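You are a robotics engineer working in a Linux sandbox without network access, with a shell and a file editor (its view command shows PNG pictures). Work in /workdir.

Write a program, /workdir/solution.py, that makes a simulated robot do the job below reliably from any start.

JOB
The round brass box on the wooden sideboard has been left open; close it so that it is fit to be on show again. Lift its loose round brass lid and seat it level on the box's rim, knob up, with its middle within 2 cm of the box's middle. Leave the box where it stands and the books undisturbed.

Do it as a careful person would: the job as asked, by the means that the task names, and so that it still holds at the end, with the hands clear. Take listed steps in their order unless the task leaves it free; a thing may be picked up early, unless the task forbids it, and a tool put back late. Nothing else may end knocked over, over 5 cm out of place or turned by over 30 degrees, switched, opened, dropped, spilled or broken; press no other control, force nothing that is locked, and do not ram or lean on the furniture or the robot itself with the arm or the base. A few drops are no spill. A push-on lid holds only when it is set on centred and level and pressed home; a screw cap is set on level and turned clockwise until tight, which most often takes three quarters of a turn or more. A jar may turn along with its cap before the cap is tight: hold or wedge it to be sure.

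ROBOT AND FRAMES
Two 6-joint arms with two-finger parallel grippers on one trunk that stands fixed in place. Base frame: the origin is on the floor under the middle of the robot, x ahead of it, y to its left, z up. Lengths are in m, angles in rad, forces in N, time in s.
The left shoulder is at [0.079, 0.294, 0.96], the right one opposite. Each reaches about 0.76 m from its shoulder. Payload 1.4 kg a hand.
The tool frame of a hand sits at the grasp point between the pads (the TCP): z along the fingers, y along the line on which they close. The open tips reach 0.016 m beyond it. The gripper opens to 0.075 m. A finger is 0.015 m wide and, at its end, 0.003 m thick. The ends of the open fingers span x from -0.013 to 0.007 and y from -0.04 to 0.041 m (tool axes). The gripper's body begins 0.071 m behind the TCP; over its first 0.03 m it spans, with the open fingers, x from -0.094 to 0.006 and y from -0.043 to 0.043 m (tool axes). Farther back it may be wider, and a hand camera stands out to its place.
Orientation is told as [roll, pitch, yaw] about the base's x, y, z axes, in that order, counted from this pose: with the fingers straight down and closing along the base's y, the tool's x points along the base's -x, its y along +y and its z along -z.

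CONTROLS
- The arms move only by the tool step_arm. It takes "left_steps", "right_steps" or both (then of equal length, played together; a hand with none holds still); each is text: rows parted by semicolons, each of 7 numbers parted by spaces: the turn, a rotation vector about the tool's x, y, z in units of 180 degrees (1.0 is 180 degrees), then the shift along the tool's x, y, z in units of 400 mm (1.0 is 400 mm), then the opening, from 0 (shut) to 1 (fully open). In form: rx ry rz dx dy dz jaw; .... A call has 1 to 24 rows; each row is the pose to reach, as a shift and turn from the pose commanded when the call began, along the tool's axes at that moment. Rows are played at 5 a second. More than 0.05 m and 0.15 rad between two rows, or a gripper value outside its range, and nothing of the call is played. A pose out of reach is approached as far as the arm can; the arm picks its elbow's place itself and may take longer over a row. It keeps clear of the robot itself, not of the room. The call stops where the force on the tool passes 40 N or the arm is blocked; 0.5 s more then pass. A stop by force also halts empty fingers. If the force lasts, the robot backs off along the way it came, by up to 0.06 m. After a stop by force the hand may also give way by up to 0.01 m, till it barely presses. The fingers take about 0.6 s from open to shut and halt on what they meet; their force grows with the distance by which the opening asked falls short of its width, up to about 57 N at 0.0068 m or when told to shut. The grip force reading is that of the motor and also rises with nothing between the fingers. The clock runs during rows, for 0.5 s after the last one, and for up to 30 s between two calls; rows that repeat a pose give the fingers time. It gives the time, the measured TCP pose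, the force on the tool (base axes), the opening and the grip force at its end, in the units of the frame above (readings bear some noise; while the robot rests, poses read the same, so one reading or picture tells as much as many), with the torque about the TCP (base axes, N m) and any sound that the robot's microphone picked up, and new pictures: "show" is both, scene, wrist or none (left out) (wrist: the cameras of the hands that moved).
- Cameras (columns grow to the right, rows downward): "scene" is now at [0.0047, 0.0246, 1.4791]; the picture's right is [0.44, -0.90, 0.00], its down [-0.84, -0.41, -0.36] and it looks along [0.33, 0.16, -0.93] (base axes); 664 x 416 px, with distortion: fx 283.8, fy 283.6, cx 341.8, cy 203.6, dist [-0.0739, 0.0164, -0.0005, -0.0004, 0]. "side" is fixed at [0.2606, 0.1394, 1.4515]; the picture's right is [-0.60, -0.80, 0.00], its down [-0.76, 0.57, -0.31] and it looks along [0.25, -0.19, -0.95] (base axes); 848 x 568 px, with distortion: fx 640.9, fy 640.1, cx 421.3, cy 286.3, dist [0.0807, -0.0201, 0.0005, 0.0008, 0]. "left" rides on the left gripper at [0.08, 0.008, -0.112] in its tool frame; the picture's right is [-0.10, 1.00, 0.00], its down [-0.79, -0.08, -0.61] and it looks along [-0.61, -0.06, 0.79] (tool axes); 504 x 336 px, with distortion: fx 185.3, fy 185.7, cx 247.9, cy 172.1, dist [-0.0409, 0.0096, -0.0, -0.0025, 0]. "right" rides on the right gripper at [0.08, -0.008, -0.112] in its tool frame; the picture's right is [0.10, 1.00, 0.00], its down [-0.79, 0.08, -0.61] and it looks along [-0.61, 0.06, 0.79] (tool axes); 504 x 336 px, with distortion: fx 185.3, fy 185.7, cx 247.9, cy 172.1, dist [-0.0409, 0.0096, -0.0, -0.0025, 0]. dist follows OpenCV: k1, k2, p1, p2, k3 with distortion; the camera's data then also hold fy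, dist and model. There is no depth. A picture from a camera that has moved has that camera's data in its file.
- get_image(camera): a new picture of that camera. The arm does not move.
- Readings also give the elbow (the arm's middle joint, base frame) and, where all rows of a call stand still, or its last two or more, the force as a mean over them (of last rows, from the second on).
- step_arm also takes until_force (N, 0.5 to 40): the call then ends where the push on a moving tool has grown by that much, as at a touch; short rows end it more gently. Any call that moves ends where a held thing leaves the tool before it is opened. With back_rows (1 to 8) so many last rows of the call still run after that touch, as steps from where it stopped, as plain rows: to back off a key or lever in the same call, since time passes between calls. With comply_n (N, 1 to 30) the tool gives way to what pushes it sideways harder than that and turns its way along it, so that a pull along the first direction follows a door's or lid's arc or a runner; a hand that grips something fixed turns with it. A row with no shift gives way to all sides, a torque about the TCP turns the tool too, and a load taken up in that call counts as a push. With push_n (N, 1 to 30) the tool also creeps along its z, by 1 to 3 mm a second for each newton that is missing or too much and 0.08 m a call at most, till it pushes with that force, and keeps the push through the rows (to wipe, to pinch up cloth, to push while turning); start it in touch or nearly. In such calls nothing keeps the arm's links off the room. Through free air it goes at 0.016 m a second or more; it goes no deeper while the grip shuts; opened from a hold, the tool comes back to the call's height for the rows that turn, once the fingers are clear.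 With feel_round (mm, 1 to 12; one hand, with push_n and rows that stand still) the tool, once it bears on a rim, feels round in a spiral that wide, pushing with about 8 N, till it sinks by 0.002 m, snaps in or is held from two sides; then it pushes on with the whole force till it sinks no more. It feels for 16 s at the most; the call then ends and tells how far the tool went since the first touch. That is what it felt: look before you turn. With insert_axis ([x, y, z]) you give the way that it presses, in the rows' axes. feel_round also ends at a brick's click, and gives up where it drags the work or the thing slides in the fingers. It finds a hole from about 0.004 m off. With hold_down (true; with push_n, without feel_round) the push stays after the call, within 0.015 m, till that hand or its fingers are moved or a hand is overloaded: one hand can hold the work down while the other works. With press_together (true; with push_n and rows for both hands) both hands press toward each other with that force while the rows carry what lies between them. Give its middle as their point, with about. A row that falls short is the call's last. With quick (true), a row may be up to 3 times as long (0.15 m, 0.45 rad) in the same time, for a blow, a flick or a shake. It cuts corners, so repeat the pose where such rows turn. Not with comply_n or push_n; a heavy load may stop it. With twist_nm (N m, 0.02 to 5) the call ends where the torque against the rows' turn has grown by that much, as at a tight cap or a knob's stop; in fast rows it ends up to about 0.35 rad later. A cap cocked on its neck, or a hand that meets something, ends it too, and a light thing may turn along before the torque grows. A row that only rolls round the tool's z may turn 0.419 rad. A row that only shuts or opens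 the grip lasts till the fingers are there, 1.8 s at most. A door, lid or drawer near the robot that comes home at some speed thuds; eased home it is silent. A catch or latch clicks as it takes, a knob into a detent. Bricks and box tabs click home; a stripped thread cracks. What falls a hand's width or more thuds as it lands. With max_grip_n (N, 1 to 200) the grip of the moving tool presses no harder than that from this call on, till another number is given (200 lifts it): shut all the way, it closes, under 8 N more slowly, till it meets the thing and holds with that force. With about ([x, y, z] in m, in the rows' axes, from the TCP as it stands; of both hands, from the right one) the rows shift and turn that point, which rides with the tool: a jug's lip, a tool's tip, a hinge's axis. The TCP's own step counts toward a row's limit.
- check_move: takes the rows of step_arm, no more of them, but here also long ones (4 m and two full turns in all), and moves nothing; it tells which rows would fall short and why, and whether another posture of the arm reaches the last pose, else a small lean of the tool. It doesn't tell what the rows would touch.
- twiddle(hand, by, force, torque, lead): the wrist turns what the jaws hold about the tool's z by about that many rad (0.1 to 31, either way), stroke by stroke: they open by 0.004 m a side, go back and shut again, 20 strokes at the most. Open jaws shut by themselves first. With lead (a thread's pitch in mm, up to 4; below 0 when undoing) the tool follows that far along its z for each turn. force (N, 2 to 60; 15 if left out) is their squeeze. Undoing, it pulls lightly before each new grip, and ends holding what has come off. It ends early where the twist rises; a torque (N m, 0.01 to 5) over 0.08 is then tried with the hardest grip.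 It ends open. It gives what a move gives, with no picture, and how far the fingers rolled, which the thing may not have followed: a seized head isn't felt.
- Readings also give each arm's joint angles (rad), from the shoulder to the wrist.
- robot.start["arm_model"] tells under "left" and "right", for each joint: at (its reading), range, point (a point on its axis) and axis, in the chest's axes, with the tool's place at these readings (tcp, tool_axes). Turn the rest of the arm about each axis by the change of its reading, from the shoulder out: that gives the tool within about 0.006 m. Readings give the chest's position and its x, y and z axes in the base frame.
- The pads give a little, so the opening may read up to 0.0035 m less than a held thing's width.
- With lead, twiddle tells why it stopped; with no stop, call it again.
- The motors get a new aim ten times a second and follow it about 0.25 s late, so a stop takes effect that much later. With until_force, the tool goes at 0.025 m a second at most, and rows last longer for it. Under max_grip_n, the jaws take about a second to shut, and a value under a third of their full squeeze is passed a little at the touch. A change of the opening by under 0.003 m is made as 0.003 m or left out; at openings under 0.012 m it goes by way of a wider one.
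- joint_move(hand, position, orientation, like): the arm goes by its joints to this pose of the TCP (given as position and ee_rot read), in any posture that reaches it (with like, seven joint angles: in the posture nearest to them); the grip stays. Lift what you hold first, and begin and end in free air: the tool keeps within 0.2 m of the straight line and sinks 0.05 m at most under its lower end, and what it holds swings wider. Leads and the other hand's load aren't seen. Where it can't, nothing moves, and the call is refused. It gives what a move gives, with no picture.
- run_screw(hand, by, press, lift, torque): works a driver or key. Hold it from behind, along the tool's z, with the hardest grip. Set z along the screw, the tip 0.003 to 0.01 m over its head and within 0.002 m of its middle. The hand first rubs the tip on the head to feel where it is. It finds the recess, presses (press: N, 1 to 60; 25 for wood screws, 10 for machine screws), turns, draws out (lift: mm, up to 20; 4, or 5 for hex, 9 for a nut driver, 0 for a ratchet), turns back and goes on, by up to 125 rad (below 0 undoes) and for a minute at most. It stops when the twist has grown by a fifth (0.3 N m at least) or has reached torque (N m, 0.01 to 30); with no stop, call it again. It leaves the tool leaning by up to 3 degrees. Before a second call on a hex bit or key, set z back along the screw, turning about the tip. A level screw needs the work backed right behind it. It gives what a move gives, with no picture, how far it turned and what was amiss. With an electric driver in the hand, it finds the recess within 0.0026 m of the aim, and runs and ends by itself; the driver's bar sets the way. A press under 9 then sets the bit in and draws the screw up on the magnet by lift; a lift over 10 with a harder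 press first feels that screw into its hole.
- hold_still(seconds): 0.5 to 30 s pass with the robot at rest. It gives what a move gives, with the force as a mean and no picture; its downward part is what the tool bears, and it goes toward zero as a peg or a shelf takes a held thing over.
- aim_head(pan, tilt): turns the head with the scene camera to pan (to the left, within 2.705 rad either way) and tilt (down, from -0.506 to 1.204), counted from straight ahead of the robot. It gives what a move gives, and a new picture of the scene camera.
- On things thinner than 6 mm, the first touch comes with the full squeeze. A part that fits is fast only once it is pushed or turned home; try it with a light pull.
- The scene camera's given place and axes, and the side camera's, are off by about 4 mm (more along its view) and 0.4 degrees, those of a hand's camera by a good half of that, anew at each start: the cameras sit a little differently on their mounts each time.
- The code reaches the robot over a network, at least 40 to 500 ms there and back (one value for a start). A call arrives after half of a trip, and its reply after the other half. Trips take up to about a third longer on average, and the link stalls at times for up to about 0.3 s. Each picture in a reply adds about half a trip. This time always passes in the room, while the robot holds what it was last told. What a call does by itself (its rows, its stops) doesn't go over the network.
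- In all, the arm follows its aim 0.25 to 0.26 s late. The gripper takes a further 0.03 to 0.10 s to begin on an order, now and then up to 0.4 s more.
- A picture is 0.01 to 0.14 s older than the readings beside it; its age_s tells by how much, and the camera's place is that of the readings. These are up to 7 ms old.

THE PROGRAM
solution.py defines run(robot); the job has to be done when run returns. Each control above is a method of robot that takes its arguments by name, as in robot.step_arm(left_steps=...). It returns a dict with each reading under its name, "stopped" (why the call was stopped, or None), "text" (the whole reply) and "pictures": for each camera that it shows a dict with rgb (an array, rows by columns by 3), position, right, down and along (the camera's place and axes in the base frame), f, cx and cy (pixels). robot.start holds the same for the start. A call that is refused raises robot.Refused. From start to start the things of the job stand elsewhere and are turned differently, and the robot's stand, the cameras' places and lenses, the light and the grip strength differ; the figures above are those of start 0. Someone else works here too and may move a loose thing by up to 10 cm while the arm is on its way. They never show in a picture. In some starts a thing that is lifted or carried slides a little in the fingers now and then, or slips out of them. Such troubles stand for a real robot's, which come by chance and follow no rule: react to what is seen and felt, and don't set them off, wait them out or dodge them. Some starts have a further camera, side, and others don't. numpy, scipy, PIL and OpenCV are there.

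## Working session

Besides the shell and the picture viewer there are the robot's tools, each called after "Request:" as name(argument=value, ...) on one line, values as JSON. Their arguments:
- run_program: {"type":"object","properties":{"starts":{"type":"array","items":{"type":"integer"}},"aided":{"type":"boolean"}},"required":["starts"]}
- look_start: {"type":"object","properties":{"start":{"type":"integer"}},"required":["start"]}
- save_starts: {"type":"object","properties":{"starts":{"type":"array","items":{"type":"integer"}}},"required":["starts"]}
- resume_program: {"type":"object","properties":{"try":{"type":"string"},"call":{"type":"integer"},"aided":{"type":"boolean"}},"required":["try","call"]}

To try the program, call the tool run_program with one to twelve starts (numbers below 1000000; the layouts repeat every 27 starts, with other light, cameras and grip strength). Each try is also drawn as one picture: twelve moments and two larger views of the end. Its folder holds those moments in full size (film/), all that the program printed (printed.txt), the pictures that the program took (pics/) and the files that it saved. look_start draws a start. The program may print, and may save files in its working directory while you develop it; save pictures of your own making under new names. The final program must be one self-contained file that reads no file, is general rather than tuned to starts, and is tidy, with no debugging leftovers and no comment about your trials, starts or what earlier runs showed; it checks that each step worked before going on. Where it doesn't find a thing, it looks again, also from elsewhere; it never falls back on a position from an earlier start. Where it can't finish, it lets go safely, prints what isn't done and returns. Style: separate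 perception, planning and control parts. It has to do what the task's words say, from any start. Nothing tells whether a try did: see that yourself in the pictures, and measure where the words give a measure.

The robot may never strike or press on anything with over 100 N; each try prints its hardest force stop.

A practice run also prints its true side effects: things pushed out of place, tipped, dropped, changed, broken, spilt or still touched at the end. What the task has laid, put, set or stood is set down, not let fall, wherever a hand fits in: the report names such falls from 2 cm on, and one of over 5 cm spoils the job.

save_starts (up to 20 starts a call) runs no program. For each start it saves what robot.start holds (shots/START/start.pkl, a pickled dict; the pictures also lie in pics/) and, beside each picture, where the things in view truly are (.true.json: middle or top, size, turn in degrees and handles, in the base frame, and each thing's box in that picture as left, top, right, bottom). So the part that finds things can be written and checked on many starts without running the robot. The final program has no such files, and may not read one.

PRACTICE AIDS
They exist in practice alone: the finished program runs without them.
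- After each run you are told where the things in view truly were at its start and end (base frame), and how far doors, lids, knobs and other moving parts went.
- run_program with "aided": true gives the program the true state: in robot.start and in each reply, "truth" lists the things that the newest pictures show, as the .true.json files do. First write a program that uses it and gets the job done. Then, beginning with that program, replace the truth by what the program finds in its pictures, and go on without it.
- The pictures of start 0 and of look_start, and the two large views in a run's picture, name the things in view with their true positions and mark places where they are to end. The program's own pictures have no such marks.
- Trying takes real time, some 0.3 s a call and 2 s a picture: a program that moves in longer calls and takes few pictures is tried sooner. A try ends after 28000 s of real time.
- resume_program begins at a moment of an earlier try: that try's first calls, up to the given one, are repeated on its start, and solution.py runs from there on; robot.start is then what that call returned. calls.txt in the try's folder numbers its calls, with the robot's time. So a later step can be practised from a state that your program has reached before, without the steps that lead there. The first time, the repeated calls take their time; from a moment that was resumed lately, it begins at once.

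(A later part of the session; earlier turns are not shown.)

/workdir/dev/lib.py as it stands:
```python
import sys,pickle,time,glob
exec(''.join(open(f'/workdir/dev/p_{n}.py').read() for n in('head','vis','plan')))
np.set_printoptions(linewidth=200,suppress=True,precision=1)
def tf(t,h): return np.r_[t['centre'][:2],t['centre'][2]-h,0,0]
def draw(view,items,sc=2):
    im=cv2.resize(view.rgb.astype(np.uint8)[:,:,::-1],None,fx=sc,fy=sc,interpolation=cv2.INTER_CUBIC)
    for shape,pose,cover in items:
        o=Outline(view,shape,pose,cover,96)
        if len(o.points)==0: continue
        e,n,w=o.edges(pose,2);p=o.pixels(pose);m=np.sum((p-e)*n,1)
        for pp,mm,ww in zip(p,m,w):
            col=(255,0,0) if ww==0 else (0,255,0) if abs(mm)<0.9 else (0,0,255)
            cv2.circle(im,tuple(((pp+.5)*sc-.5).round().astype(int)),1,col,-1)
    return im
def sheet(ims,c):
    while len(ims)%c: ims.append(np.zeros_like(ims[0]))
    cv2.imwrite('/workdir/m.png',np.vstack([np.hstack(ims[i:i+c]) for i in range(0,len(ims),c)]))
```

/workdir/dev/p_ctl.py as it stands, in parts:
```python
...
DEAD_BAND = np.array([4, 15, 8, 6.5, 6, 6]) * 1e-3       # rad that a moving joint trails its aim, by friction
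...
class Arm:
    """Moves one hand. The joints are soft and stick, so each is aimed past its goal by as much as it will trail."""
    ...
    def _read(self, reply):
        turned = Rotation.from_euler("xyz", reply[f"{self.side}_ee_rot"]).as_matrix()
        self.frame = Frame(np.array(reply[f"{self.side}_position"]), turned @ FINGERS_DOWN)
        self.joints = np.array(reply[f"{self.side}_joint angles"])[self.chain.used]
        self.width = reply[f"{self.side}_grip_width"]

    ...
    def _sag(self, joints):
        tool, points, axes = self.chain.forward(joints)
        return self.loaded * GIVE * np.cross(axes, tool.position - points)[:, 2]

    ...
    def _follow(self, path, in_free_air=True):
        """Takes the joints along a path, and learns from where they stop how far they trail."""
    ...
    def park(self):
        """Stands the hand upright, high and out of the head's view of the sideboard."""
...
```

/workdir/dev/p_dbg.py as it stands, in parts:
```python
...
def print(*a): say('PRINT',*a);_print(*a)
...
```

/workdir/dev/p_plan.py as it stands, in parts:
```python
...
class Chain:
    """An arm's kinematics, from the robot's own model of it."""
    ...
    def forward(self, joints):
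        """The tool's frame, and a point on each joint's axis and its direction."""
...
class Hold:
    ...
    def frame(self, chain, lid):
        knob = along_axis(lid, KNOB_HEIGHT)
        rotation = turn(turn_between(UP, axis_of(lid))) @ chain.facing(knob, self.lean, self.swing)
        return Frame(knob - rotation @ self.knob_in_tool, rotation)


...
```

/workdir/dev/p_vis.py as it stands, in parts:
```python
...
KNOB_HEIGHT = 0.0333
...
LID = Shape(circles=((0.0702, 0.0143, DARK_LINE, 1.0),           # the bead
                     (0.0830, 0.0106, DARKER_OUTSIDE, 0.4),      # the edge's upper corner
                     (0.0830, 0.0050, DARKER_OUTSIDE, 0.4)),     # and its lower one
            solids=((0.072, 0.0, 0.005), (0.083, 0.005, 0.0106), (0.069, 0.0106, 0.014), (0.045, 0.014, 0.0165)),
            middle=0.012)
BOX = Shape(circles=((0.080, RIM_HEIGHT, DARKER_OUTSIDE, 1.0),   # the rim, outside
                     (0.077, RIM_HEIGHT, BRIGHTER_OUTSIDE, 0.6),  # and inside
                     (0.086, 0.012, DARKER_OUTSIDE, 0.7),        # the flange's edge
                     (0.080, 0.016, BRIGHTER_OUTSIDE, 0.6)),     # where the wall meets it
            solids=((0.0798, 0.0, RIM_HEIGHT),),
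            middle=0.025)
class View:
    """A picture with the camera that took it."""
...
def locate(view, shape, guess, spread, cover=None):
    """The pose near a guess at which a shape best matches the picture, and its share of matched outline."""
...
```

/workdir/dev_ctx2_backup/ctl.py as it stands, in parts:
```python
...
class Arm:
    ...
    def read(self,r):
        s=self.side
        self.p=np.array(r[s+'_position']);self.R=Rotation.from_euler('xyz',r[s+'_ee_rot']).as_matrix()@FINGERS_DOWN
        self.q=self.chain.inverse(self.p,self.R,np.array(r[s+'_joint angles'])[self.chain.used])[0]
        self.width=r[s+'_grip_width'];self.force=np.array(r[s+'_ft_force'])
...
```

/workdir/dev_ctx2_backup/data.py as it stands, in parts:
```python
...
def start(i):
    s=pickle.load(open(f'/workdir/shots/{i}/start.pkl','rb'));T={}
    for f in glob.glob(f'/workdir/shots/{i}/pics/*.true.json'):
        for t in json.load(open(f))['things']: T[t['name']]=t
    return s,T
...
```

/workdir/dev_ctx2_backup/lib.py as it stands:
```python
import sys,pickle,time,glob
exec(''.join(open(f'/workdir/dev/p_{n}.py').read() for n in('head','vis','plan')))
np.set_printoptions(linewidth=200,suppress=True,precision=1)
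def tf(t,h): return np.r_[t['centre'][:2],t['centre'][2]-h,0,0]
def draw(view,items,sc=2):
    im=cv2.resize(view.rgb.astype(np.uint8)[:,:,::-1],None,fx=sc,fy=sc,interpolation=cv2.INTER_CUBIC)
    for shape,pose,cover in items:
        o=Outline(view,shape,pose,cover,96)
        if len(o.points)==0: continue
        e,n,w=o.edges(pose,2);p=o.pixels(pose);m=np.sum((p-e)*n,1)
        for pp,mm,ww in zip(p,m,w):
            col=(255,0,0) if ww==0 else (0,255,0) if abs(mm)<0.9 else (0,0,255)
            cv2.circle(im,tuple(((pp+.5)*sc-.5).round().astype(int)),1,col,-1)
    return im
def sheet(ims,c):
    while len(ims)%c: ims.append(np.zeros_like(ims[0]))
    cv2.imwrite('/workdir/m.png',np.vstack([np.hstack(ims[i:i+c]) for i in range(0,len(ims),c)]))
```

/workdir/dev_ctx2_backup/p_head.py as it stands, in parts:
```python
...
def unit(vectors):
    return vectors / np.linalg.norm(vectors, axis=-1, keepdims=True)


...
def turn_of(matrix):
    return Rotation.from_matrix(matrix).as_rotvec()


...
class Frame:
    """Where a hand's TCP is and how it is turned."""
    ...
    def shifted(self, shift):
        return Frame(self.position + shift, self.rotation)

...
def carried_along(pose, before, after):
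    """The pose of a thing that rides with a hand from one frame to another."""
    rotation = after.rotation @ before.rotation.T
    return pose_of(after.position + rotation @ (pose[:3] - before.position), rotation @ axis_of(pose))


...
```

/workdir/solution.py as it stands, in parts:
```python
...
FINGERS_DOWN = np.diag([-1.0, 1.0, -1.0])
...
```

View /workdir/runs/014_start25/film.png

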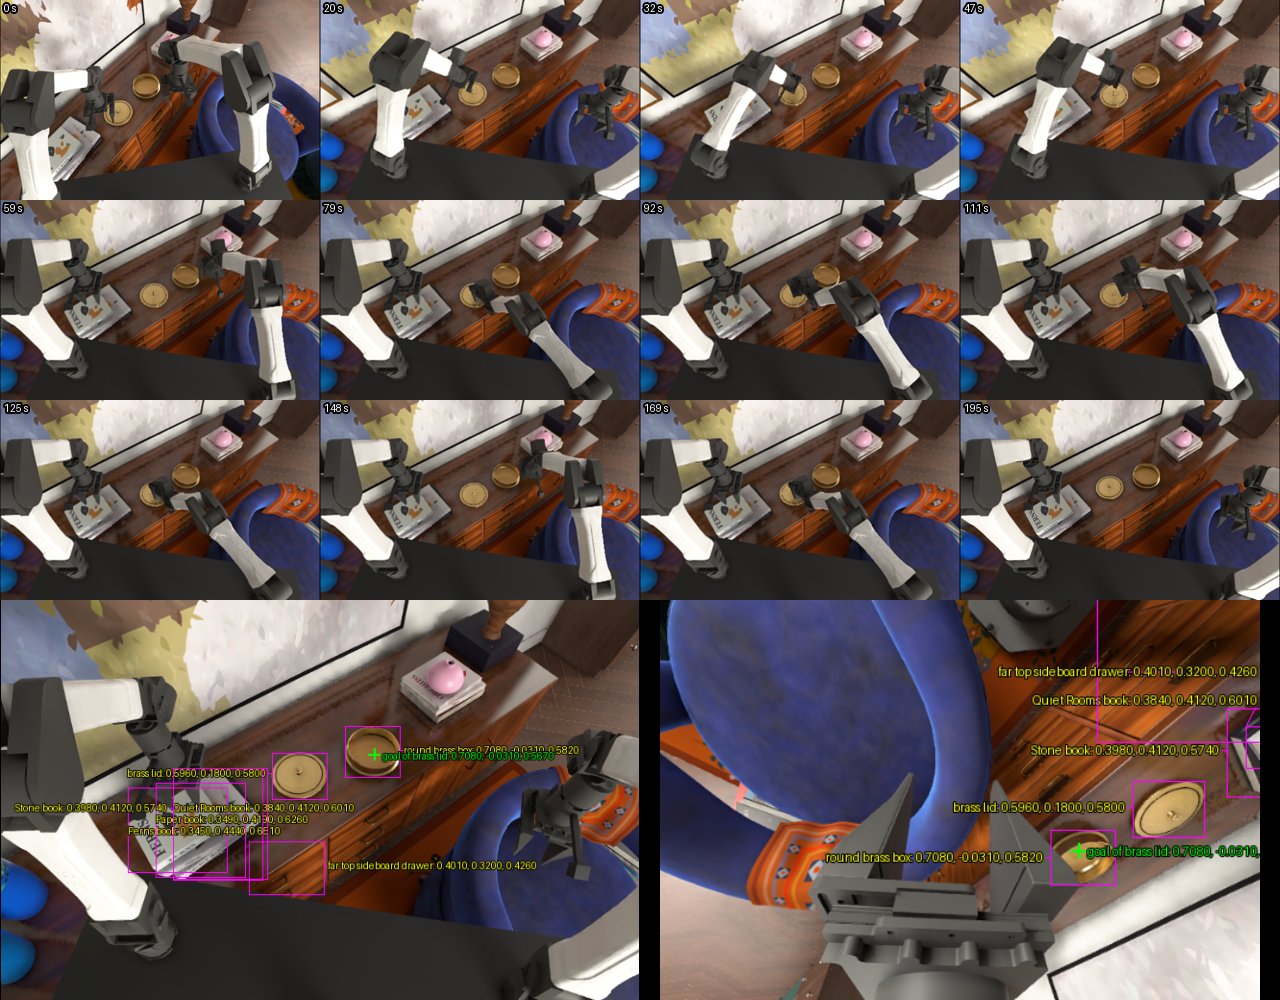

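```bash
cd /workdir; cat > /tmp/a.py <<'E'
exec(open('/workdir/dev/lib.py').read())
for run,idx in (('014_start25',(22,23,24,25,26)),('014_start11',(22,23,24,25,30,31,32,33)),('014_start5',(23,24,25,26))):
    S=pickle.load(open(f'/workdir/runs/{run}/shots.pkl','rb'))
    for i in idx:
        s=S[i];pos,R=s['hand'];L=tf(s['lid'],.0205);v=View(s['pic'])
        print(run,i,'hand',pos*1e3,'knob true',(L[:3]+[0,0,KNOB_HEIGHT])*1e3,'diff',(pos+R@[-.003,0,.008]-L[:3]-[0,0,KNOB_HEIGHT])*1e3,'q',(s['joints']*100).round(),'tilt',s['lid']['tilt'])
E
python /tmp/a.py
```

```text
014_start25 22 hand [533.7 146.4 687.6] knob true [550.  146.  592.8] diff [-10.1   6.2  93.8] q [ 77. 136. 123. -54. 161.  -4.] tilt 0
014_start25 23 hand [524.1 143.2 642.6] knob true [550.  146.  592.8] diff [-19.8   3.1  48.9] q [ 77. 149. 118. -63. 159.  -3.] tilt 0
014_start25 24 hand [536.6 156.6 618.2] knob true [550.  146.  592.8] diff [-7.3 16.5 24.4] q [ 77. 165.  92. -53. 159.  -3.] tilt 0
014_start25 25 hand [535.6 157.4 637.5] knob true [550.  145.  610.8] diff [-8.3 18.2 25.6] q [ 77. 157. 100. -51. 159.  -3.] tilt 0
014_start25 26 hand [727.7 -11.2 710.2] knob true [704.  -32.  638.8] diff [31.6 24.1 71.2] q [ 42. 174.  39. -18. 161.  -3.] tilt 4
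014_start11 22 hand [555.5 141.6 597.5] knob true [570.  150.  592.8] diff [-6.3 -6.6  3.1] q [ 44. 140. 167. -84. 210.  42.] tilt 0
014_start11 23 hand [555.2 142.8 619.8] knob true [568.  151.  614.8] diff [-4.6 -6.4  3.3] q [ 44. 131. 173. -81. 209.  43.] tilt 1
014_start11 24 hand [681.1 -37.9 665.4] knob true [694.  -37.  658.8] diff [-5.4 -4.9  5.6] q [ 49. 179.  38. -12. 155.   3.] tilt 4
014_start11 25 hand [653.4 -52.4 650. ] knob true [667.  -52.  641.8] diff [-6.3 -4.6  7.1] q [ 52. 168.  67. -29. 152.  11.] tilt 4
014_start11 30 hand [558.7 143.5 597.3] knob true [573.  151.  592.8] diff [-6.1 -5.7  2.8] q [ 43. 140. 165. -83. 209.  42.] tilt 0
014_start11 31 hand [554.9 148.2 616.6] knob true [567.  154.  612.8] diff [-3.9 -4.   2. ] q [ 43. 131. 172. -80. 209.  42.] tilt 1
014_start11 32 hand [684.7 -34.9 665.7] knob true [697.  -33.  660.8] diff [-4.8 -5.9  3.9] q [ 49. 181.  33. -10. 155.   2.] tilt 5
014_start11 33 hand [674.5 -35.6 651.3] knob true [685.  -39.  644.8] diff [-3.1 -0.8  5.5] q [ 48. 178.  46. -19. 149.   8.] tilt 5
014_start5 23 hand [587.5 172.3 589.4] knob true [591.  175.  592.8] diff [ 4.7 -1.7 -5.5] q [ 33. 143. 154. -75. 194.  26.] tilt 0
014_start5 24 hand [587.7 174.7 610.1] knob true [590.  175.  612.8] diff [ 5.9  0.7 -4.8] q [ 32. 136. 161. -74. 194.  26.] tilt 0
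014_start5 25 hand [655.5 -50.2 659.7] knob true [658.  -50.  659.8] diff [ 4.7 -4.5 -1.8] q [ 53. 167.  60. -14. 157.   0.] tilt 2
014_start5 26 hand [656.7 -55.1 652.6] knob true [660.  -55.  652.8] diff [ 3.8 -4.4 -2. ] q [ 53. 180.  35.   0. 156.  -0.] tilt 1
```

```bash
cd /workdir; cat > /tmp/a.py <<'E'
exec(open('/workdir/dev/lib.py').read())
S=pickle.load(open(f'/workdir/runs/014_start25/shots.pkl','rb'))
a,b=S[25],S[26];Fa,Fb=Frame(*a['hand']),Frame(*b['hand'])
for s,F in((a,Fa),(b,Fb)):
    print('cam in tool',F.rotation.T@(np.array(s['pic']['position'])-F.position)*1e3,(F.rotation.T@np.array(s['pic']['along']))*100,{k:v for k,v in s['pic'].items() if k in('age_s',)},s['lid'])
g=carried_along(a['fits'][0][2],Fa,Fb);v=View(b['pic'])
l,m=locate(v,LID,g,(.003,.003,.003,.04,.04));print(g[:3]*1e3,l[:3]*1e3,np.degrees(l[3:]),m)
gb=np.r_[l[:3]-[0,0,.046],-.09,0];bx,m=locate(v,BOX,gb,(.008,.008,.008,.05,.05),l);print(bx[:3]*1e3,np.degrees(bx[3:]),m)
print('scene box',b['fits'][1][1])
sheet([cv2.rotate(draw(v,[(LID,l,None),(BOX,bx,l)]),cv2.ROTATE_180)],1)
E
python /tmp/a.py; ls runs/014_start25/pics | tail -5
```

```text
cam in tool [  80.1   -7.8 -111.9] [-60.8   6.   79.1] {'age_s': 0.033} {'name': 'brass lid', 'centre': [0.55, 0.145, 0.598], 'size': [0.166, 0.166, 0.041], 'yaw': -25.0, 'tilt': 0, 'foot_top_z': [0.577, 0.619]}
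cam in tool [  76.9   -7.7 -110.8] [-61.6   6.   78.5] {'age_s': 0.032} {'name': 'brass lid', 'centre': [0.704, -0.032, 0.626], 'size': [0.166, 0.166, 0.041], 'yaw': -44.0, 'tilt': 4, 'foot_top_z': [0.599, 0.652]}
[740.7  -9.1 677.4] [741.9  -6.6 679.8] [-9.8 -5.6] 0.5228070175438596
[754.3  -7.2 630.7] [-5.9 -1.9] 0.5302491103202847
scene box [ 0.7 -0.   0.6 -0.1  0. ]
117_right.png
122_right.json
122_right.png
125_right.json
125_right.png
```

```bash
cd /workdir; cat dev/p_head.py dev/p_vis.py dev/p_plan.py dev/p_ctl.py > solution.py; cat >> solution.py <<'E'
def run(robot):
    np.set_printoptions(suppress=True,precision=3,linewidth=200)
    def show(r,tag):
        T={t['name']:t for t in r.get('truth') or []}
        print(tag,r.get('time'),r.get('right_position'),r.get('right_joint angles'),r.get('right_ft_force'),T.get('brass lid',{}).get('centre'))
    print(robot.start['text'][:900]);show(robot.start,'start')
    for i in range(3):
        show(robot.get_image(camera='right'),'img')
        show(robot.hold_still(seconds=0.5),'hold')
E
```

```text
(no output)
```

Request:
resume_program(try="014_start25", call=102, aided=true)

```text
start 25: the program ran to its end; ended at 179 s after 6 calls; force stops 0; side effects: brass box lid is still touched; picture: runs/015_start25/film.png
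truly, at the start (base frame, m): brass lid middle [0.556, 0.154, 0.58], turned -24.0 degrees; round brass box middle [0.709, -0.029, 0.582], turned -62.0 degrees; Paper book middle [0.349, 0.419, 0.626], turned -48.0 degrees; Quiet Rooms book middle [0.384, 0.412, 0.601], turned -39.0 degrees; Ferns book middle [0.345, 0.444, 0.651], turned -43.0 degrees; Stone book middle [0.398, 0.412, 0.574], turned -45.0 degrees; far top sideboard drawer middle [0.401, 0.32, 0.426], slid to 0.0 (shut 0.0, open 0.3)
truly, at the end (base frame, m): brass lid middle [0.702, 0.0, 0.652], turned -41.0 degrees; round brass box middle [0.709, -0.029, 0.582], turned -62.0 degrees; Ferns book middle [0.345, 0.444, 0.651], turned -43.0 degrees; near top sideboard drawer middle [0.673, 0.047, 0.426], slid to 0.0 (shut 0.0, open 0.3); Paper book middle [0.349, 0.419, 0.626], turned -48.0 degrees; Quiet Rooms book middle [0.384, 0.412, 0.601], turned -39.0 degrees; Stone book middle [0.398, 0.412, 0.574], turned -45.0 degrees; round pink vase middle [0.97, -0.232, 0.691], turned 45.0 degrees; Orchids book middle [1.011, -0.234, 0.632], turned -42.0 degrees; near middle sideboard drawer middle [0.673, 0.047, 0.27], slid to 0.0 (shut 0.0, open 0.3); Tea book middle [1.015, -0.244, 0.611], turned -47.0 degrees; Red Earth book middle [1.022, -0.251, 0.58], turned 45.0 degrees; far top sideboard drawer middle [0.401, 0.32, 0.426], slid to 0.0 (shut 0.0, open 0.3)
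truly, parts that move: far top sideboard drawer slides from 0 (shut) to 300 (open) mm: 0 at the start, 0 to 0 on the way, 0 at the end; near top sideboard drawer slides from 0 (shut) to 300 (open) mm: 0 at the start, 0 to 0 on the way, 0 at the end; near middle sideboard drawer slides from 0 (shut) to 300 (open) mm: 0 at the start, 0 to 0 on the way, 0 at the end; far middle sideboard drawer slides from 0 (shut) to 300 (open) mm: 0 at the start, 0 to 0 on the way, 0 at the end
time: 175.0
left_position: [0.309, 0.3458, 0.8593]
left_ee_rot: [0.005, 0.003, 0.178]
left_ft_force: [0.8, 0.8, -1.3]
left_moment: [0.0, 0.0, -0.03]
left_grip_width: 0.0522
left_finger_force: 0.0
left_joint angles: [-0.178, 0.211, 0.0, 2.089, 0.845, 1.576, -0.002]
left_elbow: [0.1341, 0.313, 1.2181]
right_position: [0.6919, 0.0071, 0.6895]
right_ee_rot: [-0.093, -1.12, 0.533]
right_ft_force: [-8.9, -4.3, 2.8]
right_moment: [-0.01, -0.07, 0.04]
right_grip_width: 0.0201
right_finger_force: 50.0
right_joint angles: [0.461, 1.59, 0.0, 0.723, -0.295, 1.599, -0.031]
right_elbow: [0.3141, -0.1741, 0.955]
right joints allow a turn about the tool's z of: [2.094, -1.92]
chest position: [-0.0002, -0.0, 0.9598]
chest axes: [[1.0, 0.0, 0.0], [0.0, 1.0, 0.0], [0.0, 0.0, 1.0]]
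head pan, tilt: [0.15, 1.051]
start 175.0 [0.6919, 0.0071, 0.6895] [0.461, 1.59, 0.0, 0.723, -0.295, 1.599, -0.031] [-8.9, -4.3, 2.8] [0.702, 0.001, 0.652]
img None None None None [0.702, 0.001, 0.652]
hold 176.2 [0.6919, 0.0072, 0.6897] [0.461, 1.59, 0.0, 0.723, -0.295, 1.599, -0.031] [-2.5, -0.4, 0.0] [0.702, 0.001, 0.652]
img None None None None [0.702, 0.0, 0.652]
hold 177.4 [0.6919, 0.0071, 0.6896] [0.461, 1.59, 0.0, 0.723, -0.295, 1.599, -0.031] [-3.2, -1.2, 0.3] [0.702, 0.0, 0.652]
img None None None None [0.702, 0.0, 0.652]
hold 178.6 [0.6919, 0.0071, 0.6895] [0.461, 1.59, 0.0, 0.723, -0.295, 1.599, -0.031] [-2.6, -2.0, -0.1] [0.702, 0.0, 0.652]
```

Request:
resume_program(try="014_start25", call=103, aided=true)

```text
start 25: the program ran to its end; ended at 180 s after 6 calls; force stops 1, the hardest at 40 N; side effects: brass box lid is still touched; picture: runs/016_start25/film.png
truly, at the start (base frame, m): brass lid middle [0.556, 0.154, 0.58], turned -24.0 degrees; round brass box middle [0.709, -0.029, 0.582], turned -62.0 degrees; Paper book middle [0.349, 0.419, 0.626], turned -48.0 degrees; Quiet Rooms book middle [0.384, 0.412, 0.601], turned -39.0 degrees; Ferns book middle [0.345, 0.444, 0.651], turned -43.0 degrees; Stone book middle [0.398, 0.412, 0.574], turned -45.0 degrees; far top sideboard drawer middle [0.401, 0.32, 0.426], slid to 0.0 (shut 0.0, open 0.3)
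truly, at the end (base frame, m): brass lid middle [0.711, -0.03, 0.641], turned -46.0 degrees; round brass box middle [0.709, -0.029, 0.582], turned -62.0 degrees; Ferns book middle [0.345, 0.444, 0.651], turned -43.0 degrees; near top sideboard drawer middle [0.673, 0.047, 0.426], slid to 0.0 (shut 0.0, open 0.3); Paper book middle [0.349, 0.419, 0.626], turned -48.0 degrees; Quiet Rooms book middle [0.384, 0.412, 0.601], turned -39.0 degrees; Stone book middle [0.398, 0.412, 0.574], turned -45.0 degrees; round pink vase middle [0.97, -0.232, 0.691], turned 45.0 degrees; Orchids book middle [1.011, -0.234, 0.632], turned -42.0 degrees; Tea book middle [1.015, -0.244, 0.611], turned -47.0 degrees; Red Earth book middle [1.022, -0.251, 0.58], turned 45.0 degrees; near middle sideboard drawer middle [0.673, 0.047, 0.27], slid to 0.0 (shut 0.0, open 0.3); far top sideboard drawer middle [0.401, 0.32, 0.426], slid to 0.0 (shut 0.0, open 0.3)
truly, parts that move: far top sideboard drawer slides from 0 (shut) to 300 (open) mm: 0 at the start, 0 to 0 on the way, 0 at the end; near top sideboard drawer slides from 0 (shut) to 300 (open) mm: 0 at the start, 0 to 0 on the way, 0 at the end; near middle sideboard drawer slides from 0 (shut) to 300 (open) mm: 0 at the start, 0 to 0 on the way, 0 at the end
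time: 176.2
left_position: [0.309, 0.3458, 0.8593]
left_ee_rot: [0.005, 0.003, 0.178]
left_ft_force: [0.7, 0.8, -1.3]
left_moment: [0.0, 0.0, -0.03]
left_grip_width: 0.0522
left_finger_force: 0.0
left_joint angles: [-0.178, 0.211, 0.0, 2.089, 0.845, 1.576, -0.002]
left_elbow: [0.1341, 0.313, 1.2181]
right_position: [0.7271, -0.0117, 0.7079]
right_ee_rot: [-0.1, -1.185, 0.489]
right_ft_force: [-9.9, -4.5, 4.4]
right_moment: [0.0, -0.14, 0.06]
right_grip_width: 0.0202
right_finger_force: 50.0
right_joint angles: [0.417, 1.737, 0.0, 0.386, -0.169, 1.602, -0.028]
right_elbow: [0.3161, -0.1861, 0.916]
right joints allow a turn about the tool's z of: [2.094, -1.92]
chest position: [-0.0002, -0.0, 0.9598]
chest axes: [[1.0, 0.0, 0.0], [0.0, 1.0, 0.0], [0.0, 0.0, 1.0]]
head pan, tilt: [0.15, 1.051]
start 176.2 [0.7271, -0.0117, 0.7079] [0.417, 1.737, 0.0, 0.386, -0.169, 1.602, -0.028] [-9.9, -4.5, 4.4] [0.702, -0.034, 0.624]
img None None None None [0.702, -0.034, 0.624]
hold 177.5 [0.7168, -0.0159, 0.6825] [0.417, 1.744, 0.0, 0.449, -0.201, 1.602, -0.028] [0.5, 0.2, -2.8] [0.702, -0.034, 0.624]
img None None None None [0.702, -0.034, 0.624]
hold 178.7 [0.7125, -0.0172, 0.675] [0.419, 1.745, 0.0, 0.456, -0.187, 1.602, -0.028] [3.1, 1.3, -5.1] [0.711, -0.03, 0.641]
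img None None None None [0.711, -0.03, 0.641]
hold 179.9 [0.7126, -0.0172, 0.6752] [0.419, 1.745, 0.0, 0.456, -0.187, 1.602, -0.028] [2.9, 0.7, -4.6] [0.711, -0.03, 0.641]
```

```bash
cd /workdir; cat dev/p_head.py dev/p_vis.py dev/p_plan.py dev/p_ctl.py > solution.py; python - <<'E'
import pickle,sys
sys.path.insert(0,'dev')
s=pickle.load(open('shots/25/start.pkl','rb'))
open('solution.py','a').write('MODEL=%r\n'%(s['arm_model'],))
E
cat >> solution.py <<'E'
def run(robot):
    np.set_printoptions(suppress=True,precision=1,linewidth=200)
    robot.start.setdefault('arm_model',MODEL)
    arm=Arm(robot,'right');arm.loaded=True;arm.opening=0.0
    q0=arm.joints.copy()
    arm.aim_joints=q0+arm._sag(q0)+DEAD_BAND*[-1,1,-1,1,0,0];arm.aim=arm.chain.forward(arm.aim_joints)[0]
    def show(tag):
        r=robot.get_image(camera='right');T={t['name']:t for t in r['truth']};p=r['pictures']['right']
        R=arm.frame.rotation;knob=np.array(p['position'])-R@[.08,-.008,-.112]+R@[-.003,0,.008]
        print(tag,'q',(arm.joints[:4]*1000).round(),'e',(knob-np.array(T['brass lid']['centre'])-[0,0,.0128])*1e3,'z',T['brass lid']['centre'][2],'tilt',T['brass lid']['tilt'],'F',last[0]['right_ft_force'])
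    last=[robot.start];rd=arm._read
    def read(r): last[0]=r;rd(r)
    arm._read=read
    up=np.array([0,-.07,0,0,0,0]);a=q0+up;b=np.array([.42,1.779,.356,-.118,q0[4],q0[5]])+up
    def go(g,n,tag):
        try: arm._follow(list(np.linspace(arm.joints,g,n+1)[1:]),False)
        except Setback as e: print(e)
        show(tag)
    go(a,4,'up')
    for k in (.33,.66,.85,1): go(a+k*(b-a),3,'slow%.2f'%k)
    arm._read(robot.hold_still(seconds=1));show('hold')
    go(a,12,'back')
    go(b,4,'fast')
    arm._read(robot.hold_still(seconds=1));show('hold')
    go(a,12,'back')
E
```

```text
(no output)
```

Request:
resume_program(try="014_start25", call=102, aided=true)

```text
start 25: the program ran to its end; ended at 195 s after 20 calls; force stops 1, the hardest at 40 N; side effects: brass box lid is still touched; picture: runs/017_start25/film.png
truly, at the start (base frame, m): brass lid middle [0.556, 0.154, 0.58], turned -24.0 degrees; round brass box middle [0.709, -0.029, 0.582], turned -62.0 degrees; Paper book middle [0.349, 0.419, 0.626], turned -48.0 degrees; Quiet Rooms book middle [0.384, 0.412, 0.601], turned -39.0 degrees; Ferns book middle [0.345, 0.444, 0.651], turned -43.0 degrees; Stone book middle [0.398, 0.412, 0.574], turned -45.0 degrees; far top sideboard drawer middle [0.401, 0.32, 0.426], slid to 0.0 (shut 0.0, open 0.3)
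truly, at the end (base frame, m): brass lid middle [0.73, 0.011, 0.733], turned -40.0 degrees; round brass box middle [0.709, -0.029, 0.582], turned -62.0 degrees; Ferns book middle [0.345, 0.444, 0.651], turned -43.0 degrees; Paper book middle [0.349, 0.419, 0.626], turned -48.0 degrees; Quiet Rooms book middle [0.384, 0.412, 0.601], turned -39.0 degrees; Stone book middle [0.398, 0.412, 0.574], turned -45.0 degrees; near top sideboard drawer middle [0.673, 0.047, 0.426], slid to 0.0 (shut 0.0, open 0.3); round pink vase middle [0.97, -0.232, 0.691], turned 45.0 degrees; Orchids book middle [1.011, -0.234, 0.632], turned -42.0 degrees; Tea book middle [1.015, -0.244, 0.611], turned -47.0 degrees; Red Earth book middle [1.022, -0.251, 0.58], turned 45.0 degrees; far top sideboard drawer middle [0.401, 0.32, 0.426], slid to 0.0 (shut 0.0, open 0.3)
truly, parts that move: far top sideboard drawer slides from 0 (shut) to 300 (open) mm: 0 at the start, 0 to 0 on the way, 0 at the end; near top sideboard drawer slides from 0 (shut) to 300 (open) mm: 0 at the start, 0 to 0 on the way, 0 at the end; near middle sideboard drawer slides from 0 (shut) to 300 (open) mm: 0 at the start, 0 to 0 on the way, 0 at the end
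up q [ 461. 1536.  695. -274.] e [-2.9 11.5 25.1] z 0.697 tilt 5 F [12.1, 6.5, -7.9]
slow0.33 q [ 449. 1613.  585. -223.] e [-0.1 12.3 23.2] z 0.682 tilt 4 F [-2.8, -0.7, -2.9]
slow0.66 q [ 435. 1660.  438. -169.] e [17.  19.1 47.8] z 0.677 tilt 4 F [-17.6, -9.2, 5.1]
right arm: stopped in row 2 (right hand): the force on the tool passed its limit at 40 N (the readings are from after the stop); the commanded pose is now the measured one
slow0.85 q [ 436. 1709.  492. -113.] e [ 9.  15.  20.3] z 0.634 tilt 4 F [6.9, 3.6, -6.8]
slow1.00 q [ 417. 1642.  492. -227.] e [ 3.7 11.9 26.1] z 0.702 tilt 8 F [1.5, 1.6, -4.7]
hold q [ 417. 1642.  489. -230.] e [ 3.5 11.6 25.4] z 0.705 tilt 9 F [5.5, 3.1, -5.9]
back q [ 461. 1464.  764. -354.] e [-6.6 10.9 27.7] z 0.732 tilt 12 F [9.8, 4.2, -6.0]
fast q [ 419. 1587.  480. -229.] e [19.6 18.6 72.6] z 0.703 tilt 9 F [-17.1, -7.6, 2.6]
hold q [ 417. 1614.  473. -208.] e [ 4.7 12.2 23.7] z 0.728 tilt 11 F [-17.9, -7.4, 3.1]
back q [ 459. 1461.  770. -354.] e [-6.8 11.5 26.9] z 0.733 tilt 12 F [7.6, 4.9, -6.1]
```

```bash
cd /workdir; python - <<'E'
s=open('solution.py').read()
s=s[:s.index('    up=np.array([0,-.07')]
s+='''    up=np.array([0,-.13,0,0,0,0]);a=q0+up;b=np.array([.42,1.79,.33,-.105,q0[4],q0[5]])+up
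    def go(g,n,tag):
        try: arm._follow(list(np.linspace(arm.joints,g,n+1)[1:]),False)
        except Setback as e: print('STOP',str(e)[:40]);show(tag);sync(arm.joints);return
        show(tag)
    def sync(q):
        q=q+arm._sag(q);f=arm.chain.forward(q)[0]
        r=robot.joint_move(hand='right',position=f.position.tolist(),like=np.insert(q,2,0).tolist(),orientation=Rotation.from_matrix(f.rotation@FINGERS_DOWN).as_euler('xyz').tolist())
        arm._read(r);arm.aim,arm.aim_joints=f,q;show('  sync %s %s'%(r['stopped'],((arm.joints-q+arm._sag(q))[:4]*1e3).round()))
    go(a,6,'up');sync(a)
    for k in (.4,.65,.85,1): go(a+k*(b-a),10,'both slow %.2f'%k)
    go(a,24,'back')
    for k in (.4,.65,.85,1):
        g=a+k*(b-a);g[1]=arm.joints[1];go(g,3,'elbow only %.2f'%k)
    for k in (.5,1):
        g=arm.joints.copy();g[1]=(a+k*(b-a))[1];go(g,5,'shoulder only')
    go(a,24,'back')
    sync(b);sync(a)
'''
open('solution.py','w').write(s)
E
```

```text
(no output)
```

Request:
resume_program(try="014_start25", call=102, aided=true)

```text
start 25: the program ran to its end; ended at 217 s after 40 calls; force stops 3, the hardest at 40 N; side effects: brass box lid is still touched; picture: runs/018_start25/film.png
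truly, at the start (base frame, m): brass lid middle [0.556, 0.154, 0.58], turned -24.0 degrees; round brass box middle [0.709, -0.029, 0.582], turned -62.0 degrees; Paper book middle [0.349, 0.419, 0.626], turned -48.0 degrees; Quiet Rooms book middle [0.384, 0.412, 0.601], turned -39.0 degrees; Ferns book middle [0.345, 0.444, 0.651], turned -43.0 degrees; Stone book middle [0.398, 0.412, 0.574], turned -45.0 degrees; far top sideboard drawer middle [0.401, 0.32, 0.426], slid to 0.0 (shut 0.0, open 0.3)
truly, at the end (base frame, m): brass lid middle [0.722, 0.006, 0.703], turned -41.0 degrees; round brass box middle [0.709, -0.029, 0.582], turned -62.0 degrees; Ferns book middle [0.345, 0.444, 0.651], turned -43.0 degrees; Paper book middle [0.349, 0.419, 0.626], turned -48.0 degrees; Quiet Rooms book middle [0.384, 0.412, 0.601], turned -39.0 degrees; near top sideboard drawer middle [0.673, 0.047, 0.426], slid to 0.0 (shut 0.0, open 0.3); Stone book middle [0.398, 0.412, 0.574], turned -45.0 degrees; round pink vase middle [0.97, -0.232, 0.691], turned 45.0 degrees; Orchids book middle [1.011, -0.234, 0.632], turned -42.0 degrees; Tea book middle [1.015, -0.244, 0.611], turned -47.0 degrees; Red Earth book middle [1.022, -0.251, 0.58], turned 45.0 degrees; far top sideboard drawer middle [0.401, 0.32, 0.426], slid to 0.0 (shut 0.0, open 0.3)
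truly, parts that move: far top sideboard drawer slides from 0 (shut) to 300 (open) mm: 0 at the start, 0 to 0 on the way, 0 at the end; near top sideboard drawer slides from 0 (shut) to 300 (open) mm: 0 at the start, 0 to 0 on the way, 0 at the end; near middle sideboard drawer slides from 0 (shut) to 300 (open) mm: 0 at the start, 0 to 0 on the way, 0 at the end
up q [ 459. 1484.  682. -267.] e [-4.5  8.9 27.8] z 0.736 tilt 9 F [-1.4, 0.0, -3.9]
  sync None [ 0. 16. -0.  6.] q [ 464. 1471.  740. -309.] e [-6.3 10.5 27.5] z 0.727 tilt 9 F [12.2, 6.0, -6.9]
both slow 0.40 q [ 447. 1536.  574. -232.] e [-3.4 10.4 25.4] z 0.743 tilt 10 F [-9.8, -5.5, 0.9]
both slow 0.65 q [ 435. 1590.  469. -182.] e [ 2.6 11.9 24.7] z 0.742 tilt 10 F [-5.6, -2.0, 0.7]
STOP right arm: stopped in row 11 (right hand
both slow 0.85 q [ 429. 1639.  494. -133.] e [-1.4 10.1  7.7] z 0.697 tilt 6 F [11.4, 5.9, -7.3]
  sync None [  0.   2.   2. -11.] q [ 429. 1641.  496. -143.] e [ 4.7 13.4 23.8] z 0.686 tilt 5 F [3.1, 2.4, -2.5]
STOP right arm: stopped in row 7 (right hand)
both slow 1.00 q [ 428. 1663.  463.  -82.] e [ 4.7 13.5 14.1] z 0.678 tilt 4 F [-3.0, -1.0, -0.7]
  sync None [ 1. 11.  8. -6.] q [ 429. 1674.  471.  -87.] e [ 7.1 15.6 23. ] z 0.662 tilt 4 F [9.2, 4.6, -8.1]
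back q [ 464. 1464.  740. -314.] e [-7.1 12.7 27.7] z 0.734 tilt 10 F [8.8, 3.9, -5.5]
elbow only 0.40 q [ 442. 1433.  586. -237.] e [-6.   7.7 28. ] z 0.811 tilt 15 F [7.9, 4.4, -2.7]
elbow only 0.65 q [ 435. 1421.  496. -171.] e [-3.2  8.2 26.9] z 0.85 tilt 18 F [-12.8, -5.0, 0.3]
elbow only 0.85 q [ 426. 1396.  459. -154.] e [-1.   8.6 35.7] z 0.869 tilt 19 F [-27.5, -12.2, -0.1]
STOP right arm: stopped in row 2 (right hand)
elbow only 1.00 q [ 428. 1428.  473.  -87.] e [-2.9  9.1 12.1] z 0.846 tilt 15 F [10.4, 5.1, -3.2]
  sync None [  0.   8.   5. -10.] q [ 428. 1436.  478.  -96.] e [-0.7 11.1 28.8] z 0.827 tilt 13 F [9.1, 2.9, -3.4]
shoulder only q [ 429. 1546.  482.  -99.] e [ 2.5 13.  25. ] z 0.749 tilt 8 F [2.9, 1.5, -0.7]
shoulder only q [ 428. 1658.  482.  -96.] e [ 7.8 14.3 21.4] z 0.671 tilt 4 F [-10.5, -4.7, 2.6]
back q [ 464. 1464.  731. -307.] e [-6.9 12.3 27.7] z 0.736 tilt 10 F [9.5, 4.1, -5.6]
  sync None [  2. -44.  50. -39.] q [ 422. 1616.  380. -143.] e [16.  17.5 61.1] z 0.718 tilt 8 F [-9.1, -3.2, 2.6]
  sync None [ -3.  37. -24.  34.] q [ 461. 1492.  716. -281.] e [ 1.3 16.2 48.2] z 0.699 tilt 6 F [15.6, 6.6, -8.7]
```

```bash
cd /workdir
cat > dev/t_off.py <<'E'
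from lib import *
from scipy.optimize import least_squares
import os
st=pickle.load(open('shots/25/start.pkl','rb'));print(st['arm_model']['right']['range'])
for run in sys.argv[1:]:
  S=pickle.load(open(f'runs/{run}/shots.pkl','rb'));n=int(run.split('start')[1]);st=pickle.load(open(f'shots/{n if n<40 else n%27}/start.pkl','rb'))
  for side in('left','right'):
    ch=Chain(st,side);obs=[]
    for s in S:
        if s['side']!=side or s['width']<0.04: continue
        for name,g,p,c in s['fits']:
            t=s['lid'] if 'lid' in name else s['box']
            if p is None or t['tilt']>0 or np.linalg.norm((p-g)[:3])>0.04 or (np.linalg.norm((p-g)[:3])>0.016 and 'inspect' not in s['tag']): continue
            obs.append((s['joints'],Frame(*s['hand']),p,tf(t,.0205 if 'lid' in name else .0225)))
    if len(obs)<4: continue
    def res(d):
        r=[]
        for q,F,p,T in obs:
            x=carried_along(p,ch.forward(q)[0],ch.forward(q-d)[0])-T;r+=list(x*[1e3,1e3,1e3,150,150])
        return np.r_[r,d*5]
    o=least_squares(res,np.zeros(6),loss='soft_l1',f_scale=2)
    fk=max(np.linalg.norm(ch.forward(q)[0].position-F.position) for q,F,p,T in obs)
    print(run,side,len(obs),'offset mrad',(o.x*1e3).round(),'rms',np.sqrt((o.fun[:-6].reshape(-1,5)**2).mean(0)),'raw',np.sqrt((res(np.zeros(6))[:-6].reshape(-1,5)**2).mean(0)),'fk %.1f'%(fk*1e3))
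E
python dev/t_off.py 013_start{0,19,21,25} 014_start{25,6,9,11,5} 012_start{2,22}
```

```text
[[-2.58309, 3.01942], [-1.53589, 2.05949], [0.0, 0.0], [0.03491, 3.05433], [-1.53589, 1.53589], [0.03491, 3.10669], [-2.05949, 2.05949]]
013_start0 right 6 offset mrad [ -2.  -5.   5.  -6. -16.  51.] rms [0.8 1.7 1.  0.2 1.2] raw [3.3 6.3 2.  2.7 6. ] fk 1.0
013_start21 left 8 offset mrad [ 13.  16. -25.  22.  14. -65.] rms [2.1 1.2 1.3 0.7 0.3] raw [1.8 2.2 4.1 2.1 6.9] fk 0.6
013_start25 left 4 offset mrad [ 20. -11.  28. -63.  42.  19.] rms [0.1 0.2 0.2 0.2 0.1] raw [13.3  0.3  6.2  7.7  2.5] fk 0.9
013_start25 right 13 offset mrad [  39.  -60.  102. -125.   56.    3.] rms [2.3 3.5 1.1 1.  0.4] raw [ 9.  17.5 23.3 13.4  4.1] fk 1.0
014_start25 left 5 offset mrad [ 31. -18.  37. -67.  68.  63.] rms [1.3 1.4 2.2 0.7 0.4] raw [10.4  6.4  8.8  8.   1.7] fk 1.5
014_start25 right 16 offset mrad [  41.  -56.   98. -129.   56.   -1.] rms [2.2 3.3 1.3 0.8 0.4] raw [ 8.5 18.  24.  13.4  4.8] fk 1.3
014_start6 left 7 offset mrad [-11.  30. -58.  39. -32.   2.] rms [3.4 1.7 2.2 0.9 0.5] raw [3.7 3.5 5.9 3.4 2.9] fk 1.1
014_start6 right 13 offset mrad [ -3.  50. -98. 110.  11.   8.] rms [2.  2.7 3.  0.4 0.9] raw [ 4.1  7.1 19.   7.3  5.9] fk 0.8
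014_start9 left 5 offset mrad [  -1.   65. -137.  132.   10.  -58.] rms [4.8 1.2 1.8 0.7 0.3] raw [ 2.4  7.6 11.   8.   8.9] fk 0.7
014_start9 right 7 offset mrad [ 15. -20.  37. -66.   7.  34.] rms [1.1 2.6 0.7 0.3 1.1] raw [ 5.6 14.1 10.   5.2  5.8] fk 0.8
014_start11 left 25 offset mrad [  9. -11.  28. -28.  10.  65.] rms [1.7 1.5 3.1 1.1 0.8] raw [3.3 6.7 4.  2.4 7. ] fk 1.1
014_start5 left 22 offset mrad [ -4.  26. -47.  32. -10.  -7.] rms [1.3 1.4 2.6 0.7 0.6] raw [4.2 2.  6.4 1.9 0.7] fk 1.1
012_start22 left 6 offset mrad [  9.  14. -21.   7.  37. 103.] rms [1.1 2.2 2.7 1.1 1.3] raw [2.2 4.2 3.3 1.  3. ] fk 0.8
```

```bash
cd /workdir; cat dev/p_head.py dev/p_vis.py dev/p_plan.py dev/p_ctl.py > solution.py; cat >> solution.py <<'E'
def run(robot):
    for side in ('left','right'):
        arm=Arm(robot,side);arm.park()
        q=np.array([.42*(1 if side=='right' else -1),1.79,.6,-.25,np.pi/2,0]);out=[]
        def row(f):
            t=arm.aim.rotation.T;return ' '.join('%.6f'%v for v in np.r_[turn_of(t@f.rotation)/np.pi,t@(f.position-arm.aim.position)/.4,1])
        fs=[]
        for e in (.6,.5,.4,.3,.2,.1):
            g=q+(e-.6)*np.array([0,-.5,1,-.5,0,0]);f,pts,_=arm.chain.forward(g);fs.append(f)
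        d=unit(pts[3]-pts[1]);fs+=[f.shifted(d*k) for k in(.005,.01,.02)]
        r=robot.check_move(**{side+'_steps':';'.join(map(row,fs))})
        print(side,r['text'][:900])
E
```

```text
(no output)
```

Request:
run_program(starts=[25,6], aided=true)

```text
start 25: the program ran to its end; ended at 3 s after 4 calls; force stops 0; side effects: none; picture: runs/019_start25/film.png
truly, at the start (base frame, m): brass lid middle [0.556, 0.154, 0.58], turned -24.0 degrees; round brass box middle [0.709, -0.029, 0.582], turned -62.0 degrees; Paper book middle [0.349, 0.419, 0.626], turned -48.0 degrees; Quiet Rooms book middle [0.384, 0.412, 0.601], turned -39.0 degrees; Ferns book middle [0.345, 0.444, 0.651], turned -43.0 degrees; Stone book middle [0.398, 0.412, 0.574], turned -45.0 degrees; far top sideboard drawer middle [0.401, 0.32, 0.426], slid to 0.0 (shut 0.0, open 0.3)
truly, at the end (base frame, m): brass lid middle [0.556, 0.154, 0.58], turned -24.0 degrees; round brass box middle [0.709, -0.029, 0.582], turned -62.0 degrees; Ferns book middle [0.345, 0.444, 0.651], turned -43.0 degrees; Paper book middle [0.349, 0.419, 0.626], turned -48.0 degrees; Quiet Rooms book middle [0.384, 0.412, 0.601], turned -39.0 degrees; Stone book middle [0.398, 0.412, 0.574], turned -45.0 degrees; far top sideboard drawer middle [0.401, 0.32, 0.426], slid to 0.0 (shut 0.0, open 0.3)
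truly, parts that move: far top sideboard drawer slides from 0 (shut) to 300 (open) mm: 0 at the start, 0 to 0 on the way, 0 at the end
left left hand would fall short: row 7, 8, 9 (row 7: the arm is stretched; short by 0.004 m and 0.0 rad; no clear posture reaches the last pose from here)
right right hand would fall short: row 7, 8, 9 (row 7: joint 2 at its end (1 is at the shoulder); short by 0.004 m and 0.0 rad; no clear posture reaches the last pose from here)

start 6: the program ran to its end; ended at 3 s after 4 calls; force stops 0; side effects: none; picture: runs/019_start6/film.png
truly, at the start (base frame, m): brass lid middle [0.649, 0.156, 0.58], turned -137.0 degrees; round brass box middle [0.711, -0.078, 0.582], turned 131.0 degrees; Quiet Rooms book middle [0.351, 0.378, 0.601], turned -39.0 degrees; Paper book middle [0.315, 0.385, 0.626], turned -48.0 degrees; Ferns book middle [0.312, 0.409, 0.651], turned -43.0 degrees; Stone book middle [0.365, 0.378, 0.574], turned -45.0 degrees; far top sideboard drawer middle [0.437, 0.285, 0.426], slid to 0.0 (shut 0.0, open 0.3)
truly, at the end (base frame, m): brass lid middle [0.649, 0.156, 0.58], turned -137.0 degrees; round brass box middle [0.711, -0.078, 0.582], turned 131.0 degrees; Ferns book middle [0.312, 0.409, 0.651], turned -43.0 degrees; Paper book middle [0.315, 0.385, 0.626], turned -48.0 degrees; Quiet Rooms book middle [0.351, 0.378, 0.601], turned -39.0 degrees; Stone book middle [0.365, 0.378, 0.574], turned -45.0 degrees
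truly, parts that move: far top sideboard drawer slides from 0 (shut) to 300 (open) mm: 0 at the start, 0 to 0 on the way, 0 at the end
left left hand would fall short: row 7, 8, 9 (row 7: the arm is stretched; short by 0.004 m and 0.0 rad; no clear posture reaches the last pose from here)
right right hand would fall short: row 7, 8, 9 (row 7: the arm is stretched; short by 0.004 m and 0.0 rad; no clear posture reaches the last pose from here)
```

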